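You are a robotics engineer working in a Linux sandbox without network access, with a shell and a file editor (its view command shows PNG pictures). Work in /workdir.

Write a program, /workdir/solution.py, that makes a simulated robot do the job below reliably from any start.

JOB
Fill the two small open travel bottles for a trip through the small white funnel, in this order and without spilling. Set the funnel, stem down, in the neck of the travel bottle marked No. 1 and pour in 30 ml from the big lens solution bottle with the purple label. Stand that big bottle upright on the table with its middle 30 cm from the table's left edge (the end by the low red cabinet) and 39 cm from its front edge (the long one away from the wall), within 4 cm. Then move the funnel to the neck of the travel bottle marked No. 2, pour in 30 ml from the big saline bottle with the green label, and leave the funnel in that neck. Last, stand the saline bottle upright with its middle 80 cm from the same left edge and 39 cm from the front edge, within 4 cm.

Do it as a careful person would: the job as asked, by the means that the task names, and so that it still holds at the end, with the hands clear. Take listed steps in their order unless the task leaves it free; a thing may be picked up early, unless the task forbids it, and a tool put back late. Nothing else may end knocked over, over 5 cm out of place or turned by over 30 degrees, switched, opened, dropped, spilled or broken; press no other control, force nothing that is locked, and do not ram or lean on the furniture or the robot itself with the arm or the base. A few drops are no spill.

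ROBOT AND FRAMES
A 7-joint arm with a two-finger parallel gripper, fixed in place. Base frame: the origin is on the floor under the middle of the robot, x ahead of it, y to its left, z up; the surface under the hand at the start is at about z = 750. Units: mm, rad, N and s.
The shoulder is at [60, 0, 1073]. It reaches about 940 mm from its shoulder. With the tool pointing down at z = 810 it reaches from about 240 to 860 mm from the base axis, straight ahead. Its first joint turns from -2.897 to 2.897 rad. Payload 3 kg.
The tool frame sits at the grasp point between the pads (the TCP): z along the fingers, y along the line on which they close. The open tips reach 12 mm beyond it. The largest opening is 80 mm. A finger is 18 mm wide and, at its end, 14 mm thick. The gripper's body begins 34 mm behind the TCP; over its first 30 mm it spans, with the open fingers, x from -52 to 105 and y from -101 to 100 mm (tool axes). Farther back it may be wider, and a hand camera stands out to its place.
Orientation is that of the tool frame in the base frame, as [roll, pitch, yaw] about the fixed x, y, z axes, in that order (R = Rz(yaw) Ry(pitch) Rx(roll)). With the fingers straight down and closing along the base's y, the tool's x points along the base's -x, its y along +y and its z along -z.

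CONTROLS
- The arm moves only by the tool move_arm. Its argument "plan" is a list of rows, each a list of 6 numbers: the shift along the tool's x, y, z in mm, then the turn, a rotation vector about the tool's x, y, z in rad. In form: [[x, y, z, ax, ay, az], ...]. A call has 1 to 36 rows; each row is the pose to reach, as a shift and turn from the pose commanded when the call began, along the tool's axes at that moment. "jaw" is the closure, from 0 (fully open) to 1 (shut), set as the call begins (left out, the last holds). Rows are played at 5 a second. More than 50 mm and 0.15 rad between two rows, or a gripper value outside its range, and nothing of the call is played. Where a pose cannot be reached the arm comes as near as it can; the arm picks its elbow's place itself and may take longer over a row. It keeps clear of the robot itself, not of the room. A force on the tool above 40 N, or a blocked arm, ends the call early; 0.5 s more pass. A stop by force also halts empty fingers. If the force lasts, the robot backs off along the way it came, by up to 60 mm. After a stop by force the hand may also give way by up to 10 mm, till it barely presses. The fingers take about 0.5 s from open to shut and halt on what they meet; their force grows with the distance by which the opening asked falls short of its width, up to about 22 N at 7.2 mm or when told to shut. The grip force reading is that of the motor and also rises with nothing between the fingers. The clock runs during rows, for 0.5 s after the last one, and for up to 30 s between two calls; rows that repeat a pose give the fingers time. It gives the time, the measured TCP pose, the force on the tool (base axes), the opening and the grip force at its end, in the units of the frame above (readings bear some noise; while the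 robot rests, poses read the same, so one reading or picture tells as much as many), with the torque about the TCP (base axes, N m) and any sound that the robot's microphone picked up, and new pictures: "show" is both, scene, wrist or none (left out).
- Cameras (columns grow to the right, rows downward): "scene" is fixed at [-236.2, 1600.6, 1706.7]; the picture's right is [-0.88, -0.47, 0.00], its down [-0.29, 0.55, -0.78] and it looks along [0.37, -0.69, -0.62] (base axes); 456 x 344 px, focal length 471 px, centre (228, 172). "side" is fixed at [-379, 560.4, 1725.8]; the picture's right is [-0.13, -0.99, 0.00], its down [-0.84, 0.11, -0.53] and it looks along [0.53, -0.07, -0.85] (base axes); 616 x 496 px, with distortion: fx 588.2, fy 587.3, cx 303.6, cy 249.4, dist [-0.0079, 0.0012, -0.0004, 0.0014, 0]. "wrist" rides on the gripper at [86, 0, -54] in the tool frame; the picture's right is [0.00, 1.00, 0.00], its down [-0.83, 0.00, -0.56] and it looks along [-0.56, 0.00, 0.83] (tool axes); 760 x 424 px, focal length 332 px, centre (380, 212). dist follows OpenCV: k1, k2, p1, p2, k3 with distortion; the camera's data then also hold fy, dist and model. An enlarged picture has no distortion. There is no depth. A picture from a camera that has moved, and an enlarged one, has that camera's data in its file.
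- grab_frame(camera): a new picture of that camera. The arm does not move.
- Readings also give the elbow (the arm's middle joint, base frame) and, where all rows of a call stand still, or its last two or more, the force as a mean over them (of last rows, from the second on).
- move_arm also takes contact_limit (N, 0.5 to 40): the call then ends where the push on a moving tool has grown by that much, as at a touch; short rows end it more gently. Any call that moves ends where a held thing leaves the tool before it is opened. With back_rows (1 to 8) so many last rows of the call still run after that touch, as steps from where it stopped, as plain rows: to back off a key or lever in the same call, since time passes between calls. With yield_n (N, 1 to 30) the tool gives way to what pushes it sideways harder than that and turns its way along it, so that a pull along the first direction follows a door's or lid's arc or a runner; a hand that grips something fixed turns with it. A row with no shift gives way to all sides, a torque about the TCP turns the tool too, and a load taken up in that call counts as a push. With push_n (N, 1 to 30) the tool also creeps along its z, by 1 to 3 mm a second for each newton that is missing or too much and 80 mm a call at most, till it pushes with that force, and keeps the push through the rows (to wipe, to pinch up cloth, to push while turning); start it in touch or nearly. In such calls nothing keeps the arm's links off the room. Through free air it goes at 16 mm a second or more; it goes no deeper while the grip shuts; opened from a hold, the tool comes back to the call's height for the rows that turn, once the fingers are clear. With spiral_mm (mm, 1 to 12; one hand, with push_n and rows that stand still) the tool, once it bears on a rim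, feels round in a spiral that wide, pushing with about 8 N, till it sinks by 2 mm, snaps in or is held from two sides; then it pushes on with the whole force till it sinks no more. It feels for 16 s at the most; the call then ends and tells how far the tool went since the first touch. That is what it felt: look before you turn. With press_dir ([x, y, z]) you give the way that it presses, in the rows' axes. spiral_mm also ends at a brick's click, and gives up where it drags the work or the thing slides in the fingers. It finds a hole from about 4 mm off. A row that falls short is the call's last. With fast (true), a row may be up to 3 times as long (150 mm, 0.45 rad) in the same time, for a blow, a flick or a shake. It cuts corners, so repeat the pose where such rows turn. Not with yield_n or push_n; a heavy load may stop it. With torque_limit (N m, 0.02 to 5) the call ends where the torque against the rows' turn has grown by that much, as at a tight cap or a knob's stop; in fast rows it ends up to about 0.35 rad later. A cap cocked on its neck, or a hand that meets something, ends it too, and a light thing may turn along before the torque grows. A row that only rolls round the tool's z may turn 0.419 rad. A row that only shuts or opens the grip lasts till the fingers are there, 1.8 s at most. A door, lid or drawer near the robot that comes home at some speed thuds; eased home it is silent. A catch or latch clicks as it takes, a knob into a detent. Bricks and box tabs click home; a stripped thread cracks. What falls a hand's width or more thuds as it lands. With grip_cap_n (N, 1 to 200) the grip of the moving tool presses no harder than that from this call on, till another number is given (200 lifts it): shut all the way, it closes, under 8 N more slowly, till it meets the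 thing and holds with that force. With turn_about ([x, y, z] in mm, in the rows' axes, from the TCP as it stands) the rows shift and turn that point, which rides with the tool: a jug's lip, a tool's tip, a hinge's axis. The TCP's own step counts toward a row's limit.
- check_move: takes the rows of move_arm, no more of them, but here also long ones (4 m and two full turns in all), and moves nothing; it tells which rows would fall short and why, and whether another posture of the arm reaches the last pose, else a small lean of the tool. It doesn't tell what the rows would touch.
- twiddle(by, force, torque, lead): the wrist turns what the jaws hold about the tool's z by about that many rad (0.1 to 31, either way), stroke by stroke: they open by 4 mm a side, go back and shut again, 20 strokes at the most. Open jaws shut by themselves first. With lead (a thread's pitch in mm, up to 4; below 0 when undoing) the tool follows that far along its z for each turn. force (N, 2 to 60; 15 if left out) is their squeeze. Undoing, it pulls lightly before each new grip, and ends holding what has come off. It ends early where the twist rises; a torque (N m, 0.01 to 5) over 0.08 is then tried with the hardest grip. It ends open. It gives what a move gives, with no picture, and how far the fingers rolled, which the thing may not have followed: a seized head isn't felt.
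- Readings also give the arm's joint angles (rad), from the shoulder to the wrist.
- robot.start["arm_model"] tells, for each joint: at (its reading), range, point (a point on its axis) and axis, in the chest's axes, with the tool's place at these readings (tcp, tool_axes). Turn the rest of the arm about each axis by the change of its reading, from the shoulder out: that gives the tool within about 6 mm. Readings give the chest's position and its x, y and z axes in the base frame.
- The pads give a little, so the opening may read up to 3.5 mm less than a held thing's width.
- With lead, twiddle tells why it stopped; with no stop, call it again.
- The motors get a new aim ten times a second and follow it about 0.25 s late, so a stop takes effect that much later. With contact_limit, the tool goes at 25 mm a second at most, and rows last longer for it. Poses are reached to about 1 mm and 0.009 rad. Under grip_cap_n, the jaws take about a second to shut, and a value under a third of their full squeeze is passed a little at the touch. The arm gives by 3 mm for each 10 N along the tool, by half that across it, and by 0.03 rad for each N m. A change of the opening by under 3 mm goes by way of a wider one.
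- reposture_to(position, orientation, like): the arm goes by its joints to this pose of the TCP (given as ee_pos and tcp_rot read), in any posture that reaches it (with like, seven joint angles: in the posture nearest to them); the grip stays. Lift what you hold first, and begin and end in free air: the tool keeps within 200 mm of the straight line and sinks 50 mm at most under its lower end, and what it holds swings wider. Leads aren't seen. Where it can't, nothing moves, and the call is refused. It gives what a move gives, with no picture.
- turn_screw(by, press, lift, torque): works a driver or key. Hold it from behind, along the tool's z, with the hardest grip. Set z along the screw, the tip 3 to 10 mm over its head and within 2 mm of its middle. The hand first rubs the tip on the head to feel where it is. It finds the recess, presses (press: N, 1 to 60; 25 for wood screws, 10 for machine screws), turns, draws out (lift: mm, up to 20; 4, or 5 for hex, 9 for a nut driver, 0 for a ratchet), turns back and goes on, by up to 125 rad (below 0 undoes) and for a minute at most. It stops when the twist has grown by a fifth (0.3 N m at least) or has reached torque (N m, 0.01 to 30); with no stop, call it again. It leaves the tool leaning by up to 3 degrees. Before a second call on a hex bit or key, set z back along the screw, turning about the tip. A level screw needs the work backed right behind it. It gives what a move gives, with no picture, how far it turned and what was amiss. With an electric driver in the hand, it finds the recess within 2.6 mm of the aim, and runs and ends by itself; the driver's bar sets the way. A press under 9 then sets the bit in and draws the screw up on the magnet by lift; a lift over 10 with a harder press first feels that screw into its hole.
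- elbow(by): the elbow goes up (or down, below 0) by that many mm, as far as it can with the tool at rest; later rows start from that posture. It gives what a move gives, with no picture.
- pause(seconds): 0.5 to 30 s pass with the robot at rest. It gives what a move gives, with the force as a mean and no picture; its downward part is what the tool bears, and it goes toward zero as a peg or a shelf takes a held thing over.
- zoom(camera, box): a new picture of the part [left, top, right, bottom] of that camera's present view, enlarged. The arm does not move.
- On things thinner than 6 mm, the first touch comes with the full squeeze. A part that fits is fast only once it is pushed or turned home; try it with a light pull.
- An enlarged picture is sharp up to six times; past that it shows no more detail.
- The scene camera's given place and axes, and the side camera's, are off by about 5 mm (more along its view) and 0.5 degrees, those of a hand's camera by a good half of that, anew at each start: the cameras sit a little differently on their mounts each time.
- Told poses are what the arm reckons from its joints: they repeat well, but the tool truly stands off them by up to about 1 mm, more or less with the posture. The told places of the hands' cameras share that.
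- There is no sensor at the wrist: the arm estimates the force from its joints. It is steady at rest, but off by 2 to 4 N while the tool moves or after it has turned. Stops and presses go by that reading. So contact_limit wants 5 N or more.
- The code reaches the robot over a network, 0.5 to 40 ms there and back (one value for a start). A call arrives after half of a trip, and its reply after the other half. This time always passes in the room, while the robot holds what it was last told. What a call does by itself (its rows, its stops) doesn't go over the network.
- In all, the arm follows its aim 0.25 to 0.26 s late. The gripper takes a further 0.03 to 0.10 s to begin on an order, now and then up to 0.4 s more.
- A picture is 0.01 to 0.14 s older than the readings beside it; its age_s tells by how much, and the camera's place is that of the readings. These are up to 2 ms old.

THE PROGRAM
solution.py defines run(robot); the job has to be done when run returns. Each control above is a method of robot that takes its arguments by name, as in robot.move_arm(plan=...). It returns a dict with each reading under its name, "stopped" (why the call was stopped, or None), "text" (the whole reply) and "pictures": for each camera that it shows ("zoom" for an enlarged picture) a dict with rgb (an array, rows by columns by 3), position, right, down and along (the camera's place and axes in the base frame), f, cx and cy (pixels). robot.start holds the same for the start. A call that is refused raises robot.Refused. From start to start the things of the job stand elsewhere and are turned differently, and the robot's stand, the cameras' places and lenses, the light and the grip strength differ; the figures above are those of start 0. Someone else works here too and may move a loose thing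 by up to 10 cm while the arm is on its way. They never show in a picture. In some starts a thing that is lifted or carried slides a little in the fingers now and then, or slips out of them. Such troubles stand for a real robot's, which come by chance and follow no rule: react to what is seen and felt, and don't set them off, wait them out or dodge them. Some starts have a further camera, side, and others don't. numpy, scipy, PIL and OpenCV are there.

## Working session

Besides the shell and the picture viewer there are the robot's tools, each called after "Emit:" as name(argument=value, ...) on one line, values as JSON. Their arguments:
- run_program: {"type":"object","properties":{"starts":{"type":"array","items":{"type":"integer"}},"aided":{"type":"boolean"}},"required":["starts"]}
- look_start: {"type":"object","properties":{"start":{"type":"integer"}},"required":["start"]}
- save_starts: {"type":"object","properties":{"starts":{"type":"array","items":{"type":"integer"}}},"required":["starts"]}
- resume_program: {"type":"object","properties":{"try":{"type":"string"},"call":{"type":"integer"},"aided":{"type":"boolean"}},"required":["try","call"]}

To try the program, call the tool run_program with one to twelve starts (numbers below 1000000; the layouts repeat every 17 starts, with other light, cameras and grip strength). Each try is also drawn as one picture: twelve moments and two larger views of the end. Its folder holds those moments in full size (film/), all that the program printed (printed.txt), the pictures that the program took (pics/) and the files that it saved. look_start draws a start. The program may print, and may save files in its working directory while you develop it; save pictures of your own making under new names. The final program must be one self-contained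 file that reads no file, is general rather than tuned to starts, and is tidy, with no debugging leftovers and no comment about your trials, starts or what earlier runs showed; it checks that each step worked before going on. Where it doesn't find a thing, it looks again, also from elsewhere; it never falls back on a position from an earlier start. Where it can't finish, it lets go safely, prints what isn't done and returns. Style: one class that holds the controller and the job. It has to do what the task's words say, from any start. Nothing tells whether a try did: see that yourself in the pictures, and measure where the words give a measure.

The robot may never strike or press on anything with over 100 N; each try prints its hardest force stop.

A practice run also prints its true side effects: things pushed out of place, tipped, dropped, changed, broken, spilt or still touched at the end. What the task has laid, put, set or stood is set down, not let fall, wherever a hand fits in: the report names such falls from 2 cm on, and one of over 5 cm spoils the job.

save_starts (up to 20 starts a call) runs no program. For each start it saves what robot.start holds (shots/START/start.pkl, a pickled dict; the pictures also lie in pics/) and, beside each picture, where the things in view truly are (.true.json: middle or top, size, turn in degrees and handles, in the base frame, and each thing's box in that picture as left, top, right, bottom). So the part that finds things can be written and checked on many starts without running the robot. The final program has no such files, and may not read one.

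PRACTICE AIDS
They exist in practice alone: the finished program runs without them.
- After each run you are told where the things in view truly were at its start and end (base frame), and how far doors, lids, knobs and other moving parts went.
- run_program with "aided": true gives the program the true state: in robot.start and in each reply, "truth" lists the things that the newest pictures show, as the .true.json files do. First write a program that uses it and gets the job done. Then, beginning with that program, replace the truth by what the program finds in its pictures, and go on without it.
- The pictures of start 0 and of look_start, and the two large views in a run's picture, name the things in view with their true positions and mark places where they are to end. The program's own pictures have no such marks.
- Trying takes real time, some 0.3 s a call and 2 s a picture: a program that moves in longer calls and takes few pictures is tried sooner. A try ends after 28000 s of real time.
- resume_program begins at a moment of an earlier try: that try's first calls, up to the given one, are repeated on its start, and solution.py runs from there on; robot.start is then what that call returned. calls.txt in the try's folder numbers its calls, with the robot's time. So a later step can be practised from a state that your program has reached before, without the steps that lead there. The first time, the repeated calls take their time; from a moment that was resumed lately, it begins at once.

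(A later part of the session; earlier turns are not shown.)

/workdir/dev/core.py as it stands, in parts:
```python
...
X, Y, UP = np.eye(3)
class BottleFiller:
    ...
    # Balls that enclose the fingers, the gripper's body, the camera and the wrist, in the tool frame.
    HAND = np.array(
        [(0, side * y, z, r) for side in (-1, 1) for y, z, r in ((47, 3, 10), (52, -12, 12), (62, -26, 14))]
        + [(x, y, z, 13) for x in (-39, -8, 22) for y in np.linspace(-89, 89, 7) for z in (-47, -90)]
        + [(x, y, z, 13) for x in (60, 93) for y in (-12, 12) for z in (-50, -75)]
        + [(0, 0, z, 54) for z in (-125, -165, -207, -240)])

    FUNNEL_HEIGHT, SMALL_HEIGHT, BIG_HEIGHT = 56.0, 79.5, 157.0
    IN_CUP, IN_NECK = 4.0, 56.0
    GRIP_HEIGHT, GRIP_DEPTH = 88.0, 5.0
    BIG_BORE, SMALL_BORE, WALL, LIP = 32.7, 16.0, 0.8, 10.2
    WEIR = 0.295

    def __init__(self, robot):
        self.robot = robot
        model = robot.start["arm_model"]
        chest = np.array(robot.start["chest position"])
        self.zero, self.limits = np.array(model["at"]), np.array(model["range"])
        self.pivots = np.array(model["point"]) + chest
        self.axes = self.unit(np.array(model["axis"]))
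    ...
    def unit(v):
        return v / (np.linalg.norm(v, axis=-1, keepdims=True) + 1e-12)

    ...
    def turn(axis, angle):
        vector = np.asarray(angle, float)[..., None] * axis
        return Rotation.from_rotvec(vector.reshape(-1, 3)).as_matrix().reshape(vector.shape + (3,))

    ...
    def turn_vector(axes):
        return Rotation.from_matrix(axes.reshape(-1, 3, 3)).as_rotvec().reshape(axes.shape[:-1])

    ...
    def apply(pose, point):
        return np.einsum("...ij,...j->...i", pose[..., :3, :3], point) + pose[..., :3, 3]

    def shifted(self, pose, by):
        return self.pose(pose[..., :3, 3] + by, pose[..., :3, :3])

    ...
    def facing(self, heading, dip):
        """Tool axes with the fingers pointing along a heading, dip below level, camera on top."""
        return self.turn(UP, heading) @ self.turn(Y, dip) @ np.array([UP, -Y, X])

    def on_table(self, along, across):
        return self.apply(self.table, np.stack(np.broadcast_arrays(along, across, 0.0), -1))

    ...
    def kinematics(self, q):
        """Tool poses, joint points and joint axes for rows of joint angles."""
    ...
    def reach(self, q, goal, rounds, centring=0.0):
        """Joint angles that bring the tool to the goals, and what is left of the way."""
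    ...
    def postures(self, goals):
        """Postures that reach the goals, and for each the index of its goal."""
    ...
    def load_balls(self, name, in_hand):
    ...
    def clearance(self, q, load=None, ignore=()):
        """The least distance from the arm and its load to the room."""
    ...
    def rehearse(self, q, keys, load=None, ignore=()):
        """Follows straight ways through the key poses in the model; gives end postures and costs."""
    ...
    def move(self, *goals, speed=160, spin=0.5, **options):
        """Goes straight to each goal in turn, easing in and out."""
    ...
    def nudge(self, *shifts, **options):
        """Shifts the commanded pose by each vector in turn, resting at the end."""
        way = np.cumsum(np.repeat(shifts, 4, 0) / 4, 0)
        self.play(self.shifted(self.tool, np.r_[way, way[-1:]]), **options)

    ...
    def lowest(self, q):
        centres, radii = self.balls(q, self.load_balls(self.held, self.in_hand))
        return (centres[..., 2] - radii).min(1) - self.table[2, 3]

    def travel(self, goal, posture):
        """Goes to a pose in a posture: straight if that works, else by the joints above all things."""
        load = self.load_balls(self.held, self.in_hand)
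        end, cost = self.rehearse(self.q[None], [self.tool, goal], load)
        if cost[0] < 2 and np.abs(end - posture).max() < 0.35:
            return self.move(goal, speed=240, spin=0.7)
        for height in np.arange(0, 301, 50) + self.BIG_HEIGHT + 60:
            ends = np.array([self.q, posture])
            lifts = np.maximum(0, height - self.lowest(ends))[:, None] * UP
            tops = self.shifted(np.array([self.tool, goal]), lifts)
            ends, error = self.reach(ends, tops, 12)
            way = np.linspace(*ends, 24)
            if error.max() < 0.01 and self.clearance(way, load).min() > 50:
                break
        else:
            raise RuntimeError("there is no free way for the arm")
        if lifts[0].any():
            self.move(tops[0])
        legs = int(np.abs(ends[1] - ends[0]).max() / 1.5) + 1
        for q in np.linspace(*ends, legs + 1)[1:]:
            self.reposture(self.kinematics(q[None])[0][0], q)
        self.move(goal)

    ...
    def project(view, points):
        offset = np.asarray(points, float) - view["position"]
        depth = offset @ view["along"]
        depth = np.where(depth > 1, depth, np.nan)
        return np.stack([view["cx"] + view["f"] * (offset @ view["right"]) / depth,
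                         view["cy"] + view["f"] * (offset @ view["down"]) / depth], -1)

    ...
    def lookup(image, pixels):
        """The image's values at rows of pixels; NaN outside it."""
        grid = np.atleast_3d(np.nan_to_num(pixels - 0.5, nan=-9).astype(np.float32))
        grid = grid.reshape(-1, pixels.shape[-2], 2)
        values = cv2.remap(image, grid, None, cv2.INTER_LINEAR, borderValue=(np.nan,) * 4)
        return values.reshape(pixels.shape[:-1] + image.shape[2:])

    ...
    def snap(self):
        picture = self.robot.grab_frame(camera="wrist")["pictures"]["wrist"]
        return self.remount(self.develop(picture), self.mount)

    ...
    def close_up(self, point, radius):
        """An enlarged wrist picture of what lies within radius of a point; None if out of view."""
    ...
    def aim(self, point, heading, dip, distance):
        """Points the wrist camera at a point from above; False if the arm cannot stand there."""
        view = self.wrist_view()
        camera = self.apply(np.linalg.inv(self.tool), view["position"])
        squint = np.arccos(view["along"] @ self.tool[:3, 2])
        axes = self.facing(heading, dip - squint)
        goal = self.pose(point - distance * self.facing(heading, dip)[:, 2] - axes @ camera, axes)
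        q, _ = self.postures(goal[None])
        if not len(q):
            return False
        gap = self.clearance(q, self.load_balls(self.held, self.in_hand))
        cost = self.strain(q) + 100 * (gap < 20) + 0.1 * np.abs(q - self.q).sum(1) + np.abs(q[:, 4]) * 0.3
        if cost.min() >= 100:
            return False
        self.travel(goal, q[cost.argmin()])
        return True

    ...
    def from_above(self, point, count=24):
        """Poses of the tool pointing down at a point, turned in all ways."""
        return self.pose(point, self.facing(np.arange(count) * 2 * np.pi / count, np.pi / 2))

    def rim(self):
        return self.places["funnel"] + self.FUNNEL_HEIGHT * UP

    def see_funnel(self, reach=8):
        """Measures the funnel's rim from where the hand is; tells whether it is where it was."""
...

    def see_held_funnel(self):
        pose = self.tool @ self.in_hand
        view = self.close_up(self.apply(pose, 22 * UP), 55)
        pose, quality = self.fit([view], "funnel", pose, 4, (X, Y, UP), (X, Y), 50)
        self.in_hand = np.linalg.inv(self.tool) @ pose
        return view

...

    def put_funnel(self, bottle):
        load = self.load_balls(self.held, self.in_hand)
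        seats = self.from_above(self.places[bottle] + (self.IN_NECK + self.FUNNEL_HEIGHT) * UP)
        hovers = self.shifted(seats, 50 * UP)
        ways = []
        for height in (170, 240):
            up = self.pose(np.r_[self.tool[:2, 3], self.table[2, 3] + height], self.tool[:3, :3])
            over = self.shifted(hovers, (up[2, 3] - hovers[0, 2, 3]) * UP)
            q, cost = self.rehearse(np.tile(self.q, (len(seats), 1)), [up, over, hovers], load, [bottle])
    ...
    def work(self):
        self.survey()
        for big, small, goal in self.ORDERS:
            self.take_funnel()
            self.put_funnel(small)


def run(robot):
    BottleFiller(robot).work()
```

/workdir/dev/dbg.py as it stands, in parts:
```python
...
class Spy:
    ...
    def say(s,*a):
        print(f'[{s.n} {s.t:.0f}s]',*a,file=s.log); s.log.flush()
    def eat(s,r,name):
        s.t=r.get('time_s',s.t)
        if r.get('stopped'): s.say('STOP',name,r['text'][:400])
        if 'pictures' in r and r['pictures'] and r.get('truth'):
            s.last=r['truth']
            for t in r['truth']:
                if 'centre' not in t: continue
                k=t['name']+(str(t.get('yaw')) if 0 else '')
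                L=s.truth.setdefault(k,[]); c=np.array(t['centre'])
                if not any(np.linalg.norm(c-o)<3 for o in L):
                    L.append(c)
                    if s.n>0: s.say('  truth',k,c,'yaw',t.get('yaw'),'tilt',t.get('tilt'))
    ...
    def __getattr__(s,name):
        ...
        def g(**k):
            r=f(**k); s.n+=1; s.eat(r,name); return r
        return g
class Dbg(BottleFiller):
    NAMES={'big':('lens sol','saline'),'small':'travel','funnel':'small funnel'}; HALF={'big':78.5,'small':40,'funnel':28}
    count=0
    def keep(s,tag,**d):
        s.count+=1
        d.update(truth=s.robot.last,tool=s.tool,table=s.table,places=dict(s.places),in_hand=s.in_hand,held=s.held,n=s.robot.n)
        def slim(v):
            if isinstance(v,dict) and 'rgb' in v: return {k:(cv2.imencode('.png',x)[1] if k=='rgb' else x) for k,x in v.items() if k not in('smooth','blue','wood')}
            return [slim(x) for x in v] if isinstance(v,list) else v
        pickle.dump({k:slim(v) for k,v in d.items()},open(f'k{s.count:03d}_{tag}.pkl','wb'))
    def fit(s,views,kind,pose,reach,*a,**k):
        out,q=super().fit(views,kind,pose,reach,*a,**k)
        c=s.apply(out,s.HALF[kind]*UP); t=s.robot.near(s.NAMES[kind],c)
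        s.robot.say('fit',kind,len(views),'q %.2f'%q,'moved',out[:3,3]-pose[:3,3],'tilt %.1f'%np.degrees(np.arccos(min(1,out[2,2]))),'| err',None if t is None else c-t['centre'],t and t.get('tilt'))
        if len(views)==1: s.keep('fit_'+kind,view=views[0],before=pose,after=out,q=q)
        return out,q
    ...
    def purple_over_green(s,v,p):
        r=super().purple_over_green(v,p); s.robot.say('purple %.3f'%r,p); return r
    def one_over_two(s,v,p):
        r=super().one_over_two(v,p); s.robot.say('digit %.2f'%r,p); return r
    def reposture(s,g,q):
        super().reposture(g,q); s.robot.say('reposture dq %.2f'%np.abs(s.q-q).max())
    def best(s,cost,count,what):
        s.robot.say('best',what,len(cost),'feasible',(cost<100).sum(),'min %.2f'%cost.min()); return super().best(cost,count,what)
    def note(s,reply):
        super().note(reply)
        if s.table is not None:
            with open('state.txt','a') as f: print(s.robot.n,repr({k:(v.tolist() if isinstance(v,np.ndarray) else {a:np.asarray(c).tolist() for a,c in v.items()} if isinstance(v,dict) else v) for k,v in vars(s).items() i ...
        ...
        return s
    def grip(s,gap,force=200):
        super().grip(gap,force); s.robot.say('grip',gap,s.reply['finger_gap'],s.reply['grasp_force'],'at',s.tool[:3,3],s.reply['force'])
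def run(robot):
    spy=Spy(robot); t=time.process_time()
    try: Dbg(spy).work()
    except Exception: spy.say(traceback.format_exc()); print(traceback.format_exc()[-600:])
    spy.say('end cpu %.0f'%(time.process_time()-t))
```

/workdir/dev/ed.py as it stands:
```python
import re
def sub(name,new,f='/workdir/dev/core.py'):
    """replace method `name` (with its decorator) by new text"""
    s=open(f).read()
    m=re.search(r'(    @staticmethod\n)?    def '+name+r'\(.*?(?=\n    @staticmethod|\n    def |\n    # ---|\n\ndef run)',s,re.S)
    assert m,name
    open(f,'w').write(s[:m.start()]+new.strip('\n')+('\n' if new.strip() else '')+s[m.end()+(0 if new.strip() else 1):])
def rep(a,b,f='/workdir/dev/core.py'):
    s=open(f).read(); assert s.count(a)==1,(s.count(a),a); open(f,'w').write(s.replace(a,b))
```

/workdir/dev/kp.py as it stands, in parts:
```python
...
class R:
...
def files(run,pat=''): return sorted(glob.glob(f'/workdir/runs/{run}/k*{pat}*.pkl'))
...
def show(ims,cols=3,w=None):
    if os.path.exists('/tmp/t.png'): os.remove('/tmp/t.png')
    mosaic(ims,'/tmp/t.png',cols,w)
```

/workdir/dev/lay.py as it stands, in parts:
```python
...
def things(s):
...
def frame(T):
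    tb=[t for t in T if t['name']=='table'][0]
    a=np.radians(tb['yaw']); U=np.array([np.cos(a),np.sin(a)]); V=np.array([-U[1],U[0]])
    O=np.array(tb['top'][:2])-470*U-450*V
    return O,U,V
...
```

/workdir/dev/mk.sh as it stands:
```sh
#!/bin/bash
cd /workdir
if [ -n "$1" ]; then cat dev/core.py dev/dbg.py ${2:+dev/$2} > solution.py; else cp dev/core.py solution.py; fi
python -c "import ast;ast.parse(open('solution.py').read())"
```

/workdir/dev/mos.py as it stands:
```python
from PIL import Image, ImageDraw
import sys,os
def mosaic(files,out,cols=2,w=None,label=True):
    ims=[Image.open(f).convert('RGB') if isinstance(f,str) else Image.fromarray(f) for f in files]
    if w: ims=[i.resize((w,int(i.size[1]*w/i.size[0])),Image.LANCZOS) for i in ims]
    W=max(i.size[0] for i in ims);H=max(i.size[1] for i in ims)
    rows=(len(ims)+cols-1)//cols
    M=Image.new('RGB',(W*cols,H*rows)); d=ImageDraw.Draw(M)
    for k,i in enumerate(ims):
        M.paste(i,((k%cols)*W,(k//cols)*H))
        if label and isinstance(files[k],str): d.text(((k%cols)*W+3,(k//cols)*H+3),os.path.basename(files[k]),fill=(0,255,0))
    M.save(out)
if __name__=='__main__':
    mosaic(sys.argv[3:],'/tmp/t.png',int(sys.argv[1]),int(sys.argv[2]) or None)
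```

```bash
cd /workdir/dev
python - <<'E'
from ed import *
sub('see_held_funnel','''
    def see_held_funnel(self, reach=4):
        """Measures the funnel in the fingers; gives its pose."""
        pose = self.tool @ self.in_hand
        view = self.close_up(self.apply(pose, 22 * UP), 45)
        pose, quality = self.fit([view], "funnel", pose, reach, (X, Y, UP), (X, Y), 50)
        self.in_hand = np.linalg.inv(self.tool) @ pose
        return pose
''')
sub('put_funnel','''
    def carry_funnel(self, bottle):
        load = self.load_balls(self.held, self.in_hand)
        seats = self.from_above(self.places[bottle] + (self.IN_NECK + self.FUNNEL_HEIGHT) * UP)
        hovers = self.shifted(seats, 48 * UP)
        ways = []
        for height in (170, 240):
            up = self.pose(np.r_[self.tool[:2, 3], self.table[2, 3] + height], self.tool[:3, :3])
            over = self.shifted(hovers, (up[2, 3] - hovers[0, 2, 3]) * UP)
            q, cost = self.rehearse(np.tile(self.q, (len(seats), 1)), [up, over, hovers], load, [bottle])
            cost += self.rehearse(q, [hovers, seats], None, [bottle])[1]
            cost += 0.1 * np.abs(q - self.q).sum(1) + height / 100
            ways += zip(cost, [up] * len(cost), over, hovers)
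        way = ways[self.best(np.array([way[0] for way in ways]), 1, "carry the funnel")[0]]
        self.move(*way[1:], speed=110)

    def see_mouth(self, bottle):
        """Measures a travel bottle's mouth from over it and from both sides."""
        hover = self.tool
        view = self.close_up(self.places[bottle] + 55 * UP, 55)
        pose, quality = self.fit([view], "small", self.pose(self.places[bottle]), 6)
        self.places[bottle] = pose[:3, 3]
        mouth, views = self.shifted(pose, self.SMALL_HEIGHT * UP), []
        for side in (-1, 1):
            self.move(self.shifted(hover, 35 * side * hover[:3, 1]), speed=100)
            views.append(self.close_up(mouth[:3, 3], 22))
        mouth, quality = self.fit(views, "mouth", mouth, 2, (X, Y, UP))
        self.move(hover, speed=100)
        return mouth[:3, 3]

    def enter_mouth(self, mouth):
        """Lines the stem up just over the mouth and tries it; tells whether it went in."""
        funnel = self.see_held_funnel()
        lean = np.cross(funnel[:3, 2], UP)
        axes = self.turn(self.unit(lean), np.arcsin(np.linalg.norm(lean))) @ funnel[:3, :3]
        self.move(self.pose(mouth + 12 * UP, axes) @ np.linalg.inv(self.in_hand), speed=60)
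        for _ in range(4):
            miss = mouth + 2 * UP - self.see_held_funnel(2)[:3, 3]
            if np.linalg.norm(miss[:2]) < 0.5 and abs(miss[2]) < 1.5:
                break
            self.nudge(miss * (1, 1, 0) + max(0, miss[2] + 8) * UP, min(miss[2], -8) * UP)
        self.nudge((miss[2] - 4.6) * UP)
        return self.see_held_funnel(2)[2, 3] < mouth[2] - 1.3

    def put_funnel(self, bottle):
        self.carry_funnel(bottle)
        for attempt in range(8):
            mouth = self.see_mouth(bottle)
            if self.enter_mouth(mouth + 0.7 * (attempt > 1) * self.turn(UP, 2.1 * attempt)[:, 0]):
                break
            self.nudge(28 * UP)
        else:
            raise RuntimeError(f"the funnel's stem does not go into {bottle}")
        self.nudge(-7 * UP, -7 * UP)
        self.grip(70)
        self.held, self.places["funnel"] = None, self.places[bottle] + self.IN_NECK * UP
        self.move(self.shifted(self.tool, 45 * UP), speed=60, jaw=0)
        if not self.see_funnel():
            raise RuntimeError("the funnel is not in the neck")

    # ---------------------------------------------------------------- the big bottles

    def holding(self, origin, axes):
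        """The tool's pose that puts the big bottle in the hand at an origin with these axes."""
        return self.pose(origin, axes) @ np.linalg.inv(self.in_hand)

    def standing(self, place, heading, height=0.0, back=0.0):
        axes = self.turn(UP, heading)
        return self.holding(place + height * UP - back * axes[..., 0], axes)

    def gauging(self, way):
        """The pose in which the camera sees the levels in both bottles."""
        axes = self.turn(UP, way[..., 0])
        origin = self.rim() - 210 * axes[..., 0] + 190 * way[..., 2:] * axes[..., 1]
        origin[..., 2] = self.table[2, 3] + self.CARRY + 6
        return self.holding(origin, axes @ self.turn(Y, 0.17))

    def pouring(self, way, tilt, short=9.0, above=15.0):
        """The pose with the bottle tilted, its lip short of the funnel's middle and above its rim."""
        heading, swing = way[..., 0], way[..., 1]
        toward = self.turn(UP, heading + swing)[..., 0]
        axes = self.turn(np.cross(UP, toward), tilt) @ self.turn(UP, heading)
        lip = self.LIP * self.turn(UP, swing)[..., 0] + self.BIG_HEIGHT * UP
        lip = np.einsum("...ij,...j->...i", axes, lip)
        return self.holding(self.rim() - short * toward + above * UP - lip, axes)

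    def ready(self, way, tilt):
        """The poses on the way to pouring: upright beside the funnel, and tilted short of the flow."""
        tilted = self.pouring(way, tilt, 13, 25)
        origin = tilted[..., :3, 3].copy()
        origin[..., 2] = self.table[2, 3]
        return self.standing(origin, way[..., 0], self.CARRY), tilted

    def lifted(self, tool):
        """The poses above these at which the bottle clears the small things."""
        bottom = (tool @ self.in_hand)[..., 2:3, 3]
        return self.shifted(tool, (self.table[2, 3] + self.CARRY - bottom) * UP)

    def plan_pours(self, q, starts, bottle, small, count):
        """Ways to pour (heading, swing of the spout, side to gauge from) that follow on each start."""
        options = np.array(list(product(np.radians(np.arange(0, 360, 15)),
                                        np.radians((-78, -60, -45, 45, 60, 78)), (-1, 1))))
        ahead = starts[:, :2, 2] @ np.array([np.cos(options[:, 0]), np.sin(options[:, 0])])
        source, option = np.nonzero(ahead > -0.45)
        ways, load = options[option], self.load_balls(bottle, self.in_hand)
        gauge, (upright, tilted) = self.gauging(ways), self.ready(ways, np.radians(66))
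        q, cost = self.rehearse(q[source], [starts[source], gauge, upright], load, [bottle])
        keep = cost < 100
        source, ways, q, cost, upright, tilted = (a[keep] for a in (source, ways, q, cost, upright, tilted))
        self.best(cost, 1, f"pour from the {bottle}")
        keys = [upright, tilted, self.pouring(ways, np.radians(75)), self.pouring(ways, np.radians(86))]
        cost += 2 * self.rehearse(q, keys, load, [bottle, small, "funnel"])[1]
        cost += np.abs(np.abs(ways[:, 1]) - np.radians(60))
        order = self.best(cost, count, f"pour from the {bottle}")
        return source[order], ways[order], q[order], upright[order], cost[order]

    def plan_stands(self, q, starts, bottle, goal):
        """Ways to stand the bottle at its goal, or a little beside it, that follow on each start."""
        offsets = np.r_[[0 * X], 16 * self.turn(UP, np.arange(4) * np.pi / 2)[..., 0]]
        source, heading, offset = np.array(list(np.ndindex(len(q), 30, len(offsets)))).T
        heading = heading * np.pi / 15
        keep = (starts[source, :2, 2] * np.c_[np.cos(heading), np.sin(heading)]).sum(1) > -0.45
        source, heading, places = source[keep], heading[keep], goal + offsets[offset[keep]]
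        down = self.standing(places, heading)
        keys = [starts[source], self.lifted(down), down, self.standing(places, heading, 0, 45),
                self.standing(places, heading, 90, 90)]
        q, cost = self.rehearse(q[source], keys[:3], self.load_balls(bottle, self.in_hand), [bottle])
        cost += self.rehearse(q, keys[2:], None, [bottle])[1] + 0.04 * np.linalg.norm(places - goal, axis=1)
        return source, places, heading, cost

    def plan_grasp(self, bottle, small, goal):
        """The heading and posture for the grasp from which pouring and standing go best."""
        headings, place = np.radians(np.arange(0, 360, 10)), self.places[bottle]
        q, index = self.postures(self.standing(place, headings, 80, 100))
        headings = headings[index]
        keys = [self.standing(place, headings, *offset) for offset in ((80, 100), (0, 48), (0, 0), (self.CARRY, 0))]
        lifted, cost = self.rehearse(q, keys, None, [bottle])
        cost += 100 * (self.clearance(q) < 10)
        order = self.best(cost, len(cost), f"grasp the {bottle}")
        order = np.concatenate([order[side * q[order, 4] > 0][:12:2] for side in (-1, 1)])
        source, _, ends, poses, pour_cost = self.plan_pours(lifted[order], keys[-1][order], bottle, small, 200)
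        source, first = np.unique(order[source], return_index=True)
        then, _, _, stand_cost = self.plan_stands(ends[first], poses[first], bottle, goal)
        total = (cost[source] + pour_cost[first])[then] + stand_cost
        choice = source[then[self.best(total, 1, f"stand the {bottle} at its place")[0]]]
        return headings[choice], q[choice]

    def see_big(self, bottle, reach):
        view = self.snap()
        pose, quality = self.fit([view], "big", self.pose(self.places[bottle]), reach)
        if quality > 0.4:
            self.places[bottle] = pose[:3, 3]
        return quality > 0.4

    def take_bottle(self, bottle, small, goal):
        self.in_hand = self.pose((-self.GRIP_HEIGHT, 0, self.GRIP_DEPTH), self.facing(0, 0))
        heading, posture = self.plan_grasp(bottle, small, goal)
        self.travel(self.standing(self.places[bottle], heading, 80, 100), posture)
        for back in (48, 0):
            if not self.see_big(bottle, 6):
                raise RuntimeError(f"the {bottle} is not where it was")
            self.move(self.standing(self.places[bottle], heading, 0, back), speed=70)
        self.grip(0)
        if not 60 < self.reply["finger_gap"] < 70:
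            raise RuntimeError(f"the fingers missed the {bottle}")
        self.held = bottle
        self.in_hand = np.linalg.inv(self.tool) @ self.pose(self.places.pop(bottle), self.turn(UP, heading))
        self.in_hand[1, 3] = 0
        self.move(self.lifted(self.tool), speed=70)

    def stand_bottle(self, goal):
        bottle = self.held
        _, places, headings, cost = self.plan_stands(self.q[None], self.tool[None], bottle, goal)
        choice = self.best(cost, 1, f"stand the {bottle} at its place")[0]
        place, heading = places[choice], headings[choice]
        self.move(self.standing(place, heading, self.CARRY), self.standing(place, heading, 8), speed=110, spin=0.4)
        self.move(self.standing(place, heading, -2), speed=10, contact_limit=6)
        self.grip(80)
        self.held, self.places[bottle] = None, place
        self.move(self.shifted(self.tool, 3 * UP - 45 * self.tool[:3, 2]), speed=50)
        self.move(self.standing(place, heading, 90, 90), speed=100)
        if not self.see_big(bottle, 8):
            raise RuntimeError(f"the {bottle} does not stand at its place")

    # ---------------------------------------------------------------- dosing

    def bore(self):
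        """Heights along a big bottle, half a mm apart, and its inner radius at each."""
        heights = np.arange(0.25, self.BIG_HEIGHT, 0.5)
        profile = np.array(self.SHAPES["big"][0] + [(134, self.LIP + self.WALL)])
        return heights, np.interp(heights, *profile.T) - self.WALL

    def volume(self, level):
        heights, radii = self.bore()
        return np.interp(level, heights + 0.25, np.cumsum(np.pi * radii ** 2) / 2000)

    def capacity(self, tilt):
        """What a big bottle holds at a tilt without running over."""
        heights, radii = self.bore()
        x = np.clip((self.LIP + (heights - self.BIG_HEIGHT) / np.tan(tilt)) / radii, -1, 1)
        return (radii ** 2 * (np.arccos(x) - x * np.sqrt(1 - x ** 2))).sum() / 2000

    def tilt_for(self, volume):
        return brentq(lambda tilt: self.capacity(tilt) - volume, 0.3, 1.9)

    def outflow(self, volume, record, offset):
        """What runs over the lip during a record of times and tilts, by the law of a weir."""
        left, (times, tilts) = volume, np.array(record).T
        for tilt in np.interp(np.arange(times[0], times[-1], 0.1), times, tilts):
            left -= 0.1 * self.WEIR * max(0, left - self.capacity(tilt + offset)) ** 2
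        return volume - left

    def level(self, view, pose, radius, low, high):
        """The height along a bottle's axis of the liquid's surface, from its far edge; and how plain it is."""
        levels, angles = np.arange(low, high, 0.05), np.radians(np.arange(-45, 46, 1.5))
        axis = pose[:3, 2]
        aside = self.unit(np.cross(axis, pose[:3, 3] - view["position"]))
        ring = radius * (np.cos(angles)[:, None] * np.cross(aside, axis) + np.sin(angles)[:, None] * aside)
        points = pose[:3, 3] + ring + (levels[:, None, None] - ring[:, 2:] / axis[2]) * axis
        slope = gaussian_filter1d(self.lookup(view["blue"], self.project(view, points)), 8, axis=0, order=1)
        score = np.nan_to_num(np.tanh(-100 * slope)).mean(1)
        return levels[score.argmax()], score.max()

    def gauge(self, way, small):
        """Goes to the gauging pose; gives the volume in the held bottle."""
        self.move(self.gauging(way), speed=110, spin=0.4)
        self.note(self.robot.pause(seconds=2))
        view = self.snap()
        self.gauge_views(view, small)
        level, quality = self.level(view, self.tool @ self.in_hand, self.BIG_BORE, 60, 112)
        return self.volume(level)

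    def gauge_views(self, view, small):
        pass

    def pour(self, way, volume, amount, offset):
        """Tilts the bottle till about that amount should have run out; gives the times and tilts."""
        def log():
            record.append((self.reply["time_s"], np.arccos((self.tool @ self.in_hand)[2, 2])))

        record, brink = [], self.tilt_for(volume) - offset
        upright, tilted = self.ready(way, brink - 0.14)
        self.move(upright, speed=110)
        self.move(tilted, speed=60, spin=0.3)
        self.gauge_views(self.snap(), None)
        log()
        self.move(self.pouring(way, brink - 0.02), speed=15, spin=0.06)
        log()
        head = 7 + 0.3 * amount
        for _ in range(30):
            poured = self.outflow(volume, record, offset)
            if poured > amount - 1.0 * self.WEIR * head ** 2:
                break
            tilt = self.tilt_for(volume - min(poured + head, amount + 0.7 * head)) - offset
            self.move(self.pouring(way, min(tilt, record[-1][1] + 0.025)))
            log()
        self.move(self.pouring(way, record[-1][1] - 0.06), spin=0.3)
        log()
        self.move(tilted, speed=15, spin=0.1)
        self.move(upright, speed=60, spin=0.35)
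        return record

    def dose(self, small):
        """Pours in portions, measuring after each, till the dose is in."""
        way = self.plan_pours(self.q[None], self.tool[None], self.held, small, 1)[1][0]
        full = volume = self.gauge(way, small)
        offset = 0.0
        for portion in range(8):
            missing = self.DOSE - (full - volume)
            if missing < 1.2:
                return
            record = self.pour(way, volume, missing * (0.45 if portion == 0 else 0.85 if missing > 8 else 1), offset)
            poured = volume - self.gauge(way, small)
            if poured > 0.7:
                offset = brentq(lambda trial: self.outflow(volume, record, trial) - poured, -0.3, 0.3)
            else:
                offset = min(offset - 0.008, self.tilt_for(volume - 3) - max(tilt for _, tilt in record))
            volume -= poured
        raise RuntimeError(f"the dose did not get into {small}")
''')
rep('''    IN_CUP, IN_NECK = 4.0, 56.0
    GRIP_HEIGHT, GRIP_DEPTH = 88.0, 5.0''','''    IN_CUP, IN_NECK = 4.0, 57.0
    GRIP_HEIGHT, GRIP_DEPTH, CARRY = 88.0, 5.0, 130.0''')
rep("WEIR = 0.295","WEIR = 0.006")
rep('''            self.put_funnel(small)
''','''            self.put_funnel(small)
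            self.take_bottle(big, small, self.on_table(*goal))
            self.dose(small)
            self.stand_bottle(self.on_table(*goal))
''')
rep("'funnel':'small funnel'}; HALF={","'funnel':'small funnel','mouth':'travel'}; HALF={'mouth':-39.5,",'dbg.py')
rep("    def grip(s,gap","""    def gauge_views(s,view,small):
        if small: s.keep('gauge',view=view,small=small,zoom=s.close_up(s.places[small]+55*UP,70),zbig=s.close_up(s.apply(s.tool@s.in_hand,115*UP),45))
        else: s.keep('ready',view=view)
    def level(s,*a):
        r=super().level(*a); s.robot.say('level %.2f q %.2f'%r); return r
    def pour(s,way,volume,amount,offset):
        s.robot.say('pour',np.degrees(way[:2]),way[2],'vol %.1f amount %.1f offset %.2f'%(volume,amount,np.degrees(offset)))
        r=super().pour(way,volume,amount,offset); s.robot.say('  rec',' '.join('%.1f:%.1f'%(t-r[0][0],np.degrees(a)) for t,a in r),'model %.1f'%s.outflow(volume,r,offset)); return r
    def enter_mouth(s,m):
        r=super().enter_mouth(m); s.robot.say('ENTER',r,(s.tool@s.in_hand)[:3,3]-m); return r
    def grip(s,gap""",'dbg.py')
E
cat > t_plan.py <<'E'
import sys,time,lay
from kp import *
for s in map(int,sys.argv[1:]):
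    r=R(); r.start=pickle.load(open(f'/workdir/shots/{s}/start.pkl','rb')); b=BottleFiller(r); T=lay.things(s); O,U,V=lay.frame(T)
    b.table=b.pose(np.r_[O,750],b.turn(UP,np.arctan2(U[1],U[0])))
    g=lambda n:sorted([np.r_[t['centre'][:2],750] for t in T if t['name'].startswith(n)],key=lambda p:p[:2]@U)
    b.places=dict(zip(b.KINDS,g('lens')+g('sal')+g('trav')+g('small')+g('small'))); out=[]
    for big,small,goal in b.ORDERS:
        b.places['funnel']=b.places[small]+57*UP; b.in_hand=b.pose((-88,0,5),b.facing(0,0)); t=time.time(); goal=b.on_table(*goal)
        try:
            h,q=b.plan_grasp(big,small,goal); keys=[b.standing(b.places[big],h,*o) for o in ((80,100),(0,48),(0,0),(b.CARRY,0))]
            q1,c1=b.rehearse(q[None],keys,None,[big]); _,w,q2,up,c2=b.plan_pours(q1,keys[-1][None],big,small,1); _,pl,hs,c3=b.plan_stands(q2,up,big,goal); k=c3.argmin()
            d=lambda a:int((np.degrees(a-b.heading(0))+180)%360-180)
            out.append(f'g{d(h):4d} {c1[0]:.1f} p{d(w[0,0]):4d}{np.degrees(w[0,1]):4.0f} {c2[0]:.1f} s{d(hs[k]):4d} {c3[k]:.1f} {time.time()-t:.0f}s')
        except RuntimeError as e: out.append(str(e))
        b.places[big]=goal
    print(s,' | '.join(out),flush=True)
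E
python t_plan.py 0 1 2 3 4 5 6 7 8 > /tmp/a & python t_plan.py 9 10 11 12 13 14 15 16 > /tmp/b; wait; cat /tmp/a /tmp/b
```

```text
0 g  45 0.4 p  60 -60 0.1 s  93 0.8 2s | g 175 0.4 p 165  60 0.1 s 165 0.8 4s
1 g  95 0.4 p  60 -60 0.1 s  93 0.8 2s | g-175 0.4 p 150  60 0.1 s 165 0.8 3s
2 g  45 0.4 p  45 -60 0.1 s  81 0.8 2s | g 175 0.4 p 150  60 0.1 s 153 0.8 3s
3 g  55 0.4 p  15  60 0.1 s  81 1.2 2s | g-145 0.4 p 165  60 0.1 s 165 0.8 3s
4 g  60 0.4 p  60 -60 0.1 s  78 0.8 2s | g-130 0.4 p 165  60 0.1 s 174 0.8 2s
5 g  30 0.4 p  45 -60 0.1 s  42 0.8 3s | g-170 0.4 p 150  60 0.1 s 162 0.8 2s
6 g  45 0.4 p  45 -60 0.1 s  81 0.8 2s | g 165 0.4 p 135  60 0.1 s 177 0.9 3s
7 g  35 0.4 p  45 -60 0.1 s  93 0.8 2s | g-165 0.4 p 150  60 0.1 s 165 0.8 2s
8 g  35 0.4 p  60 -60 0.1 s  81 0.8 2s | g-175 0.4 p 150  60 0.1 s 165 0.8 3s
9 g  65 0.4 p  75 -60 0.1 s  69 1.7 2s | g 165 0.4 p 150  60 0.1 s 153 0.8 3s
10 g  55 0.4 p  75 -60 0.1 s  81 0.8 2s | g-145 0.4 p 165  60 0.1 s 165 0.8 2s
11 g  85 0.4 p  30  60 0.1 s  69 3.1 2s | g-165 0.4 p 165  60 0.1 s 165 0.8 4s
12 g  10 0.4 p  45 -60 0.1 s  42 0.8 2s | g-150 0.4 p 165  60 0.1 s 162 0.8 3s
13 g  40 0.4 p  45 -60 0.1 s  54 0.8 2s | g-150 0.4 p 150  60 0.1 s 174 0.8 2s
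14 g  20 0.4 p  60 -60 0.1 s  42 0.8 2s | g-130 0.4 p 165  60 0.1 s 162 0.8 2s
15 g  55 0.4 p  75 -60 0.1 s  39 1.4 2s | g-145 0.4 p 150  60 0.1 s 171 0.8 3s
16 g  30 0.4 p  45 -60 0.1 s  66 0.8 2s | g-160 0.4 p 165  60 0.1 s 174 0.8 2s
```

```bash
cd /workdir/dev; python - <<'E'
from ed import *
sub('travel','''
    def travel(self, goal, posture):
        """Goes to a pose in a posture: straight if that works, else by the joints above all things."""
        load = self.load_balls(self.held, self.in_hand)
        end, cost = self.rehearse(self.q[None], [self.tool, goal], load)
        if cost[0] < 2 and np.abs(end - posture).max() < 0.7:
            return self.move(goal, speed=240, spin=0.7)
        for height in np.arange(0, 301, 50) + self.BIG_HEIGHT + 60:
            ends = np.array([self.q, posture])
            lifts = np.maximum(0, height - self.lowest(ends))[:, None] * UP
            tops = self.shifted(np.array([self.tool, goal]), lifts)
            ends, error = self.reach(ends, tops, 12)
            if error.max() < 0.01 and self.clearance(np.linspace(*ends, 24), load).min() > 50:
                break
        else:
            raise RuntimeError("there is no free way for the arm")
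        if lifts[0].any():
            self.move(tops[0])
        self.reposture(ends[1])
        self.move(goal)
''')
sub('reposture','''
    def reposture(self, posture, splits=3):
        """Goes to a posture by the joints, in halves where the robot finds the way too long."""
        goal, middle = self.kinematics(np.array([posture, (self.q + posture) / 2]))[0]
        bow = middle[:3, 3] - (goal + self.tool)[:3, 3] / 2
        if splits == 0 or (np.linalg.norm(bow) < 120 and bow[2] > -30):
            with warnings.catch_warnings(action="ignore"):
                angles = Rotation.from_matrix(goal[:3, :3]).as_euler("xyz")
            try:
                return self.check(self.robot.reposture_to(
                    position=goal[:3, 3].tolist(), orientation=angles.tolist(), like=posture.tolist()))
            except self.robot.Refused:
                if splits == 0:
                    raise RuntimeError("the arm cannot change its posture") from None
        self.reposture((self.q + posture) / 2, splits - 1)
        self.reposture(posture, splits - 1)
''')
sub('play','''
    def check(self, reply):
        self.note(reply)
        if reply["stopped"]:
            raise RuntimeError(f"the arm was stopped: {reply['stopped']}")

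    def play(self, poses, **options):
        steps = np.linalg.inv(self.tool) @ np.array(poses)
        rows = np.c_[steps[:, :3, 3], self.turn_vector(steps[:, :3, :3])]
        reply = self.robot.move_arm(plan=rows.tolist(), **options)
        (self.note if "contact_limit" in options else self.check)(reply)
''')
rep('''    def reposture(s,g,q):
        super().reposture(g,q); s.robot.say('reposture dq %.2f'%np.abs(s.q-q).max())''','''    def reposture(s,q,splits=3):
        q0=s.q; super().reposture(q,splits)
        if np.abs(s.q-q).max()>.1: s.robot.say('reposture',splits,'dq %.2f'%np.abs(s.q-q).max(),q0,q,s.q)''','dbg.py')
rep("r=f(**k); s.n+=1;","""try: r=f(**k)
            except s.Refused as e: s.say('REFUSED',name,e,str(k)[:300]); raise
            s.n+=1;""",'dbg.py')
rep("r=super().purple_over_green(v,p); s.robot.say('purple %.3f'%r,p); return r","r=super().purple_over_green(v,p); r and s.robot.say('purple %.3f'%r,p); return r",'dbg.py')
rep("print(traceback.format_exc()[-600:])","print(traceback.format_exc().splitlines()[-1])",'dbg.py')
rep("if 'centre' not in t: continue","if 'centre' not in t or 'cap' in t['name'] or 'lid' in t['name']: continue",'dbg.py')
E
./mk.sh d
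```

```text
(no output)
```

Emit:
run_program(starts=[0,13], aided=true)

```text
start 0: the program ran to its end; ended at 613 s after 350 calls; force stops 0; side effects: none; picture: runs/014_start0/film.png
truly, at the start (base frame, mm): small funnel middle [184.0, 467.0, 782.0], turned -45.0 degrees; travel bottle middle [277.0, 598.0, 790.0], turned 99.0 degrees; lens solution bottle middle [188.0, 655.0, 828.0], turned 118.0 degrees; table top [343.0, 739.0, 750.0], turned -45.0 degrees; travel bottle middle [328.0, 519.0, 790.0], turned 16.0 degrees; saline bottle middle [487.0, 279.0, 828.0], turned 48.0 degrees; dosing cup middle [184.0, 467.0, 771.0], turned -45.0 degrees
truly, at the end (base frame, mm): small funnel middle [328.0, 519.0, 833.0], turned 45.0 degrees; travel bottle middle [277.0, 598.0, 790.0], turned 99.0 degrees; lens solution bottle middle [180.0, 818.0, 828.0], turned 165.0 degrees; table top [343.0, 739.0, 750.0], turned -45.0 degrees; travel bottle middle [328.0, 519.0, 790.0], turned 15.0 degrees; saline bottle middle [534.0, 466.0, 828.0], turned 27.0 degrees; microfibre cloth middle [697.0, 283.0, 753.0], its own corners [[576.0, 279.0, 753.0], [698.0, 166.0, 753.0], [813.0, 287.0, 753.0], [690.0, 400.0, 753.0]], 100% lying open; lens case cap middle [790.0, 433.0, 783.0], turned -45.0 degrees; travel bottle cap middle [634.0, 639.0, 761.0], turned -45.0 degrees; waste beaker middle [885.0, 387.0, 797.0], turned -45.0 degrees; travel bottle cap middle [578.0, 695.0, 761.0], turned -45.0 degrees; kitchen scale middle [882.0, 129.0, 759.0], turned -45.0 degrees; dosing cup middle [184.0, 467.0, 771.0], turned -45.0 degrees
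truly, parts that move: lens solution bottle flip lid turns from 0 (shut) to 150 (open) degrees: -0 at the start, -0 to -0 on the way, -0 at the end; saline bottle flip lid turns from 0 (shut) to 150 (open) degrees: -0 at the start, -0 to -0 on the way, -0 at the end

start 13: the program ran to its end; ended at 16 s after 12 calls; force stops 0; side effects: none; picture: runs/014_start13/film.png
truly, at the start (base frame, mm): small funnel middle [410.0, 150.0, 782.0], turned -90.0 degrees; travel bottle middle [574.0, 102.0, 790.0], turned 136.0 degrees; lens solution bottle middle [563.0, 302.0, 828.0], turned -17.0 degrees; table top [715.0, 230.0, 750.0], turned -90.0 degrees; travel bottle middle [586.0, 40.0, 790.0], turned -90.0 degrees; saline bottle middle [511.0, -61.0, 828.0], turned 108.0 degrees; dosing cup middle [410.0, 150.0, 771.0], turned -90.0 degrees
truly, at the end (base frame, mm): small funnel middle [410.0, 150.0, 782.0], turned -90.0 degrees; travel bottle middle [574.0, 102.0, 790.0], turned 136.0 degrees; lens solution bottle middle [563.0, 302.0, 828.0], turned -17.0 degrees; table top [715.0, 230.0, 750.0], turned -90.0 degrees; travel bottle middle [586.0, 40.0, 790.0], turned -90.0 degrees; saline bottle middle [511.0, -61.0, 828.0], turned 108.0 degrees; dosing cup middle [410.0, 150.0, 771.0], turned -90.0 degrees
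truly, parts that move: saline bottle flip lid turns from 0 (shut) to 150 (open) degrees: -0 at the start, -0 to -0 on the way, -0 at the end; lens solution bottle flip lid turns from 0 (shut) to 150 (open) degrees: -0 at the start, -0 to -0 on the way, -0 at the end
RuntimeError: the arm cannot change its posture
```

```bash
cd /workdir
grep -v 'truth\|digit\|purple\|fit funnel\|fit small 1' runs/014_start0/log.txt | tail -n +8 | cut -c1-260; grep -v '^ \|truth' runs/014_start13/log.txt | head -8 | cut -c1-420
```

```text
[29 50s] best take the funnel 182 feasible 180 min 0.53
[34 61s] grip 0 48.5 3.8 at [184.2 467.7 807.8] [0.7, 0.9, 1.0]
[36 64s] best carry the funnel 48 feasible 18 min 2.08
[44 77s] fit mouth 2 q 0.83 moved [-0.2  0.2 -0.6] tilt 0.0 | err [0.4 0.8 0.2] 0
[52 84s] ENTER True [-0.5 -0.1 -2.8]
[54 89s] grip 70 69.5 0.1 at [277.  598.8 866.9] [1.5, 2.1, 1.5]
[56 91s] best grasp the lens solution bottle 97 feasible 29 min 0.41
[56 91s] best pour from the lens solution bottle 270 feasible 270 min 0.01
[56 91s] best pour from the lens solution bottle 270 feasible 211 min 0.19
[56 91s] best stand the lens solution bottle at its place 590 feasible 132 min 1.43
[61 101s] fit big 1 q 0.84 moved [ 0.3 -0.1  0. ] tilt 0.0 | err [0.4 0.8 1.3] 0
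[63 104s] fit big 1 q 0.68 moved [-0.2 -0.3  0. ] tilt 0.0 | err [0.2 0.6 1.3] 0
[65 108s] grip 0 66.6 22.1 at [183.2 655.1 838.3] [-1.5, 2.4, 2.7]
[66 111s] best pour from the lens solution bottle 45 feasible 45 min 0.01
[66 111s] best pour from the lens solution bottle 45 feasible 35 min 0.18
[71 118s] level 86.90 q 0.66
[71 118s] pour [ 15. -60.] 1.0 vol 290.9 amount 13.5 offset 0.00
[97 165s]   rec 0.0:69.6 4.2:76.9 5.4:78.4 6.5:78.4 7.6:78.7 8.8:78.7 9.9:79.1 11.0:78.9 12.2:78.9 13.3:79.1 14.4:79.0 15.6:79.4 16.7:79.1 17.8:79.1 19.0:79.5 20.1:79.2 21.3:79.7 22.4:79.5 23.5:79.2 24.7:79.6 25.8:79.4 27.2:76.0 model 12.8
[102 171s] level 85.90 q 0.65
[102 171s] pour [ 15. -60.] 1.0 vol 287.6 amount 22.6 offset -0.88
[130 220s]   rec 0.0:71.0 4.0:77.6 5.2:79.1 6.3:80.1 7.4:80.0 8.6:80.4 9.7:80.4 10.8:80.2 12.0:80.2 13.1:80.6 14.2:80.6 15.4:80.8 16.5:80.6 17.6:81.1 18.8:81.0 19.9:80.7 21.1:81.2 22.2:81.2 23.3:81.5 24.5:81.4 25.6:81.3 26.8:81.6 27.9:81.1 29.2:77.8 model 21.7
[135 226s] level 79.70 q 0.63
[135 226s] pour [ 15. -60.] 1.0 vol 266.7 amount 5.8 offset -0.94
[155 267s]   rec 0.0:72.6 4.2:79.3 5.3:80.9 6.4:81.4 7.6:81.5 8.7:81.3 9.8:81.3 11.0:81.3 12.1:81.7 13.2:81.4 14.4:81.4 15.5:81.9 16.6:81.5 17.8:81.3 18.9:81.8 20.3:78.5 model 5.5
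[160 273s] level 78.80 q 0.74
[160 273s] pour [ 15. -60.] 1.0 vol 263.7 amount 2.8 offset -1.21
[175 308s]   rec 0.0:72.9 4.2:80.0 5.3:81.5 6.5:81.5 7.6:81.9 8.7:81.9 9.9:81.9 11.0:81.6 12.2:81.9 13.3:81.8 14.6:78.3 model 2.5
[180 314s] level 78.65 q 0.76
[180 314s] pour [ 15. -60.] 1.0 vol 263.2 amount 2.3 offset -1.76
[195 349s]   rec 0.0:73.6 4.1:80.7 5.3:82.2 6.4:82.2 7.6:82.5 8.7:82.3 9.8:82.3 11.0:82.2 12.1:82.4 13.2:82.2 14.6:78.7 model 2.0
[200 356s] level 76.85 q 0.68
[200 356s] best stand the lens solution bottle at its place 95 feasible 26 min 0.89
[204 367s] grip 80 80.0 0.1 at [176.5 814.8 838.5] [1.3, 1.2, -0.2]
[207 372s] fit big 1 q 0.86 moved [-0.   1.3  0. ] tilt 0.0 | err [0.  1.8 1.3] 0
[207 372s] best take the funnel 150 feasible 148 min 0.39
[212 386s] grip 0 49.4 4.8 at [276.9 599.8 856.8] [3.2, 1.2, 0.6]
[214 389s] best carry the funnel 48 feasible 43 min 1.77
[222 397s] fit mouth 2 q 0.85 moved [ 0.2  0.5 -0.8] tilt 0.0 | err [ 0.   0.9 -0. ] 0
[230 404s] ENTER True [ 0.3  0.2 -2.3]
[232 409s] grip 70 70.3 0.1 at [329.2 521.5 865.3] [1.1, 2.1, -0.2]
[234 411s] best grasp the saline bottle 141 feasible 75 min 0.41
[234 411s] best pour from the saline bottle 570 feasible 570 min 0.03
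[234 411s] best pour from the saline bottle 570 feasible 315 min 0.13
[234 411s] best stand the saline bottle at its place 1170 feasible 248 min 1.37
[239 423s] fit big 1 q 0.63 moved [-0.2 -1.2  0. ] tilt 0.0 | err [-0.1  0.8  1.3] 0
[241 426s] fit big 1 q 0.55 moved [ 0.2 -0.2  0. ] tilt 0.0 | err [0.1 0.7 1.3] 0
[243 430s] grip 0 66.8 21.8 at [491.2 276.9 839.3] [2.1, -2.0, 1.0]
[244 434s] best pour from the saline bottle 48 feasible 48 min 0.03
[244 434s] best pour from the saline bottle 48 feasible 30 min 0.13
[249 440s] level 104.35 q 0.28
[249 440s] pour [120.  60.] -1.0 vol 349.6 amount 13.5 offset 0.00
[276 487s]   rec 0.0:64.0 4.2:71.1 5.3:72.7 6.5:73.5 7.6:73.8 8.7:73.8 9.9:73.8 11.0:73.9 12.2:73.9 13.3:73.9 14.4:74.1 15.6:74.1 16.7:74.1 17.8:74.6 19.0:74.5 20.1:74.5 21.2:74.6 22.4:74.6 23.5:74.6 24.6:74.6 25.8:74.6 26.9:74.6 28.3:71.5 model 12.9
[281 494s] level 99.95 q 0.40
[281 494s] pour [120.  60.] -1.0 vol 334.8 amount 12.9 offset 0.20
[307 540s]   rec 0.0:65.7 4.2:72.9 5.3:73.9 6.4:75.4 7.6:74.9 8.7:75.0 9.8:75.0 11.0:75.1 12.1:75.0 13.3:75.4 14.4:75.4 15.6:75.1 16.7:75.5 17.8:75.5 19.0:75.5 20.1:75.7 21.2:75.7 22.4:75.8 23.5:75.8 24.7:75.7 25.8:75.7 27.1:72.5 model 12.5
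[312 546s] level 99.70 q 0.52
[312 546s] pour [120.  60.] -1.0 vol 333.9 amount 12.2 offset -1.24
[338 593s]   rec 0.0:67.2 4.2:74.3 5.3:75.7 6.4:76.4 7.6:76.5 8.7:76.5 9.8:76.5 11.0:76.2 12.1:76.8 13.2:77.1 14.4:76.9 15.5:76.5 16.7:77.0 17.8:76.9 18.9:77.2 20.1:77.2 21.2:77.2 22.3:77.2 23.5:77.0 24.6:77.3 25.7:77.0 27.1:73.8 model 11.8
[343 600s] level 94.70 q 0.56
[343 600s] best stand the saline bottle at its place 95 feasible 39 min 0.91
[346 607s] STOP move_arm time_s: 606.6
ee_pos: [536.5, 461.1, 839.6]
tcp_rot: [0.148, -1.562, -1.194]
force: [1.6, -0.2, -3.1]
torque: [-0.11, 0.0, 0.12]
finger_gap: 66.8
grasp_force: 21.8
joint angles: [0.086, 1.054, 0.463, 1.566, 1.187, 1.361, 0.651]
elbow: [366.9, 63.0, 1165.1]
joints allow a turn about the tool's z of: [1.396, -4.712]
chest position: [0.1, -0.0, 1072.8]
chest axes: [[1.0, 0.0, -0.0001], [0.0, 1.0, 0.0
[347 608s] grip 80 80.0 0.1 at [536.4 461.2 839.6] [1.6, 0.0, 1.1]
[350 613s] fit big 1 q 0.72 moved [-0.4  0.7  0. ] tilt 0.0 | err [-0.3  0.1  1.3] 0
[350 613s] end cpu 13
[7 13s] reposture 2 dq 0.10 [ 1.   0.8 -0.2  1.2 -0.7  2.1 -0.8] [ 0.3 -0.1  0.2  2.  -1.5  0.8 -0.6] [ 0.4 -0.1  0.1  2.  -1.5  0.8 -0.6]
[7 13s] REFUSED reposture_to it found no way there; nothing moved {'position': [383.4150038994751, 135.13306487213907, 1084.389326470462], 'orientation': [-3.1415926535897922, -0.8608000313775489, -8.881784197001252e-16], 'like': [-0.4912426017724678, -0.9583230394477371, 0.6266919813649565, 2.731649926563385, -2.2191527411611425, -0.4927304399912797, -0.520864100
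[8 14s] REFUSED reposture_to it found no way there; nothing moved {'position': [383.4150038994751, 135.13306487213907, 1084.389326470462], 'orientation': [-3.1415926535897922, -0.8608000313775489, -8.881784197001252e-16], 'like': [-0.4912426017724678, -0.9583230394477371, 0.6266919813649565, 2.731649926563385, -2.2191527411611425, -0.4927304399912797, -0.520864100
[9 16s] REFUSED reposture_to it found no way there; nothing moved {'position': [383.4150038994751, 135.13306487213907, 1084.389326470462], 'orientation': [-3.1415926535897922, -0.8608000313775489, -8.881784197001252e-16], 'like': [-0.4912426017724678, -0.9583230394477371, 0.6266919813649565, 2.731649926563385, -2.2191527411611425, -0.4927304399912797, -0.520864100
[9 16s] Traceback (most recent call last):
RuntimeError: the arm cannot change its posture

[9 16s] end cpu 0
```

```bash
cd /workdir/dev; python - <<'E'
from ed import *
rep("axes = self.facing(heading, dip - squint)","axes = self.facing(heading + np.pi, np.pi - dip - squint)")
E
python - <<'E'
from kp import *
D=[load(f) for f in files('014_start0','gauge')]
print(len(D))
show([D[i]['view']['rgb'] for i in (0,6)]+[np.hstack([D[i]['zbig']['rgb'][:,130:630][::2,::2] for i in r]) for r in ((0,1,2),(6,7,8))],2)
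E
```

```text
10
```

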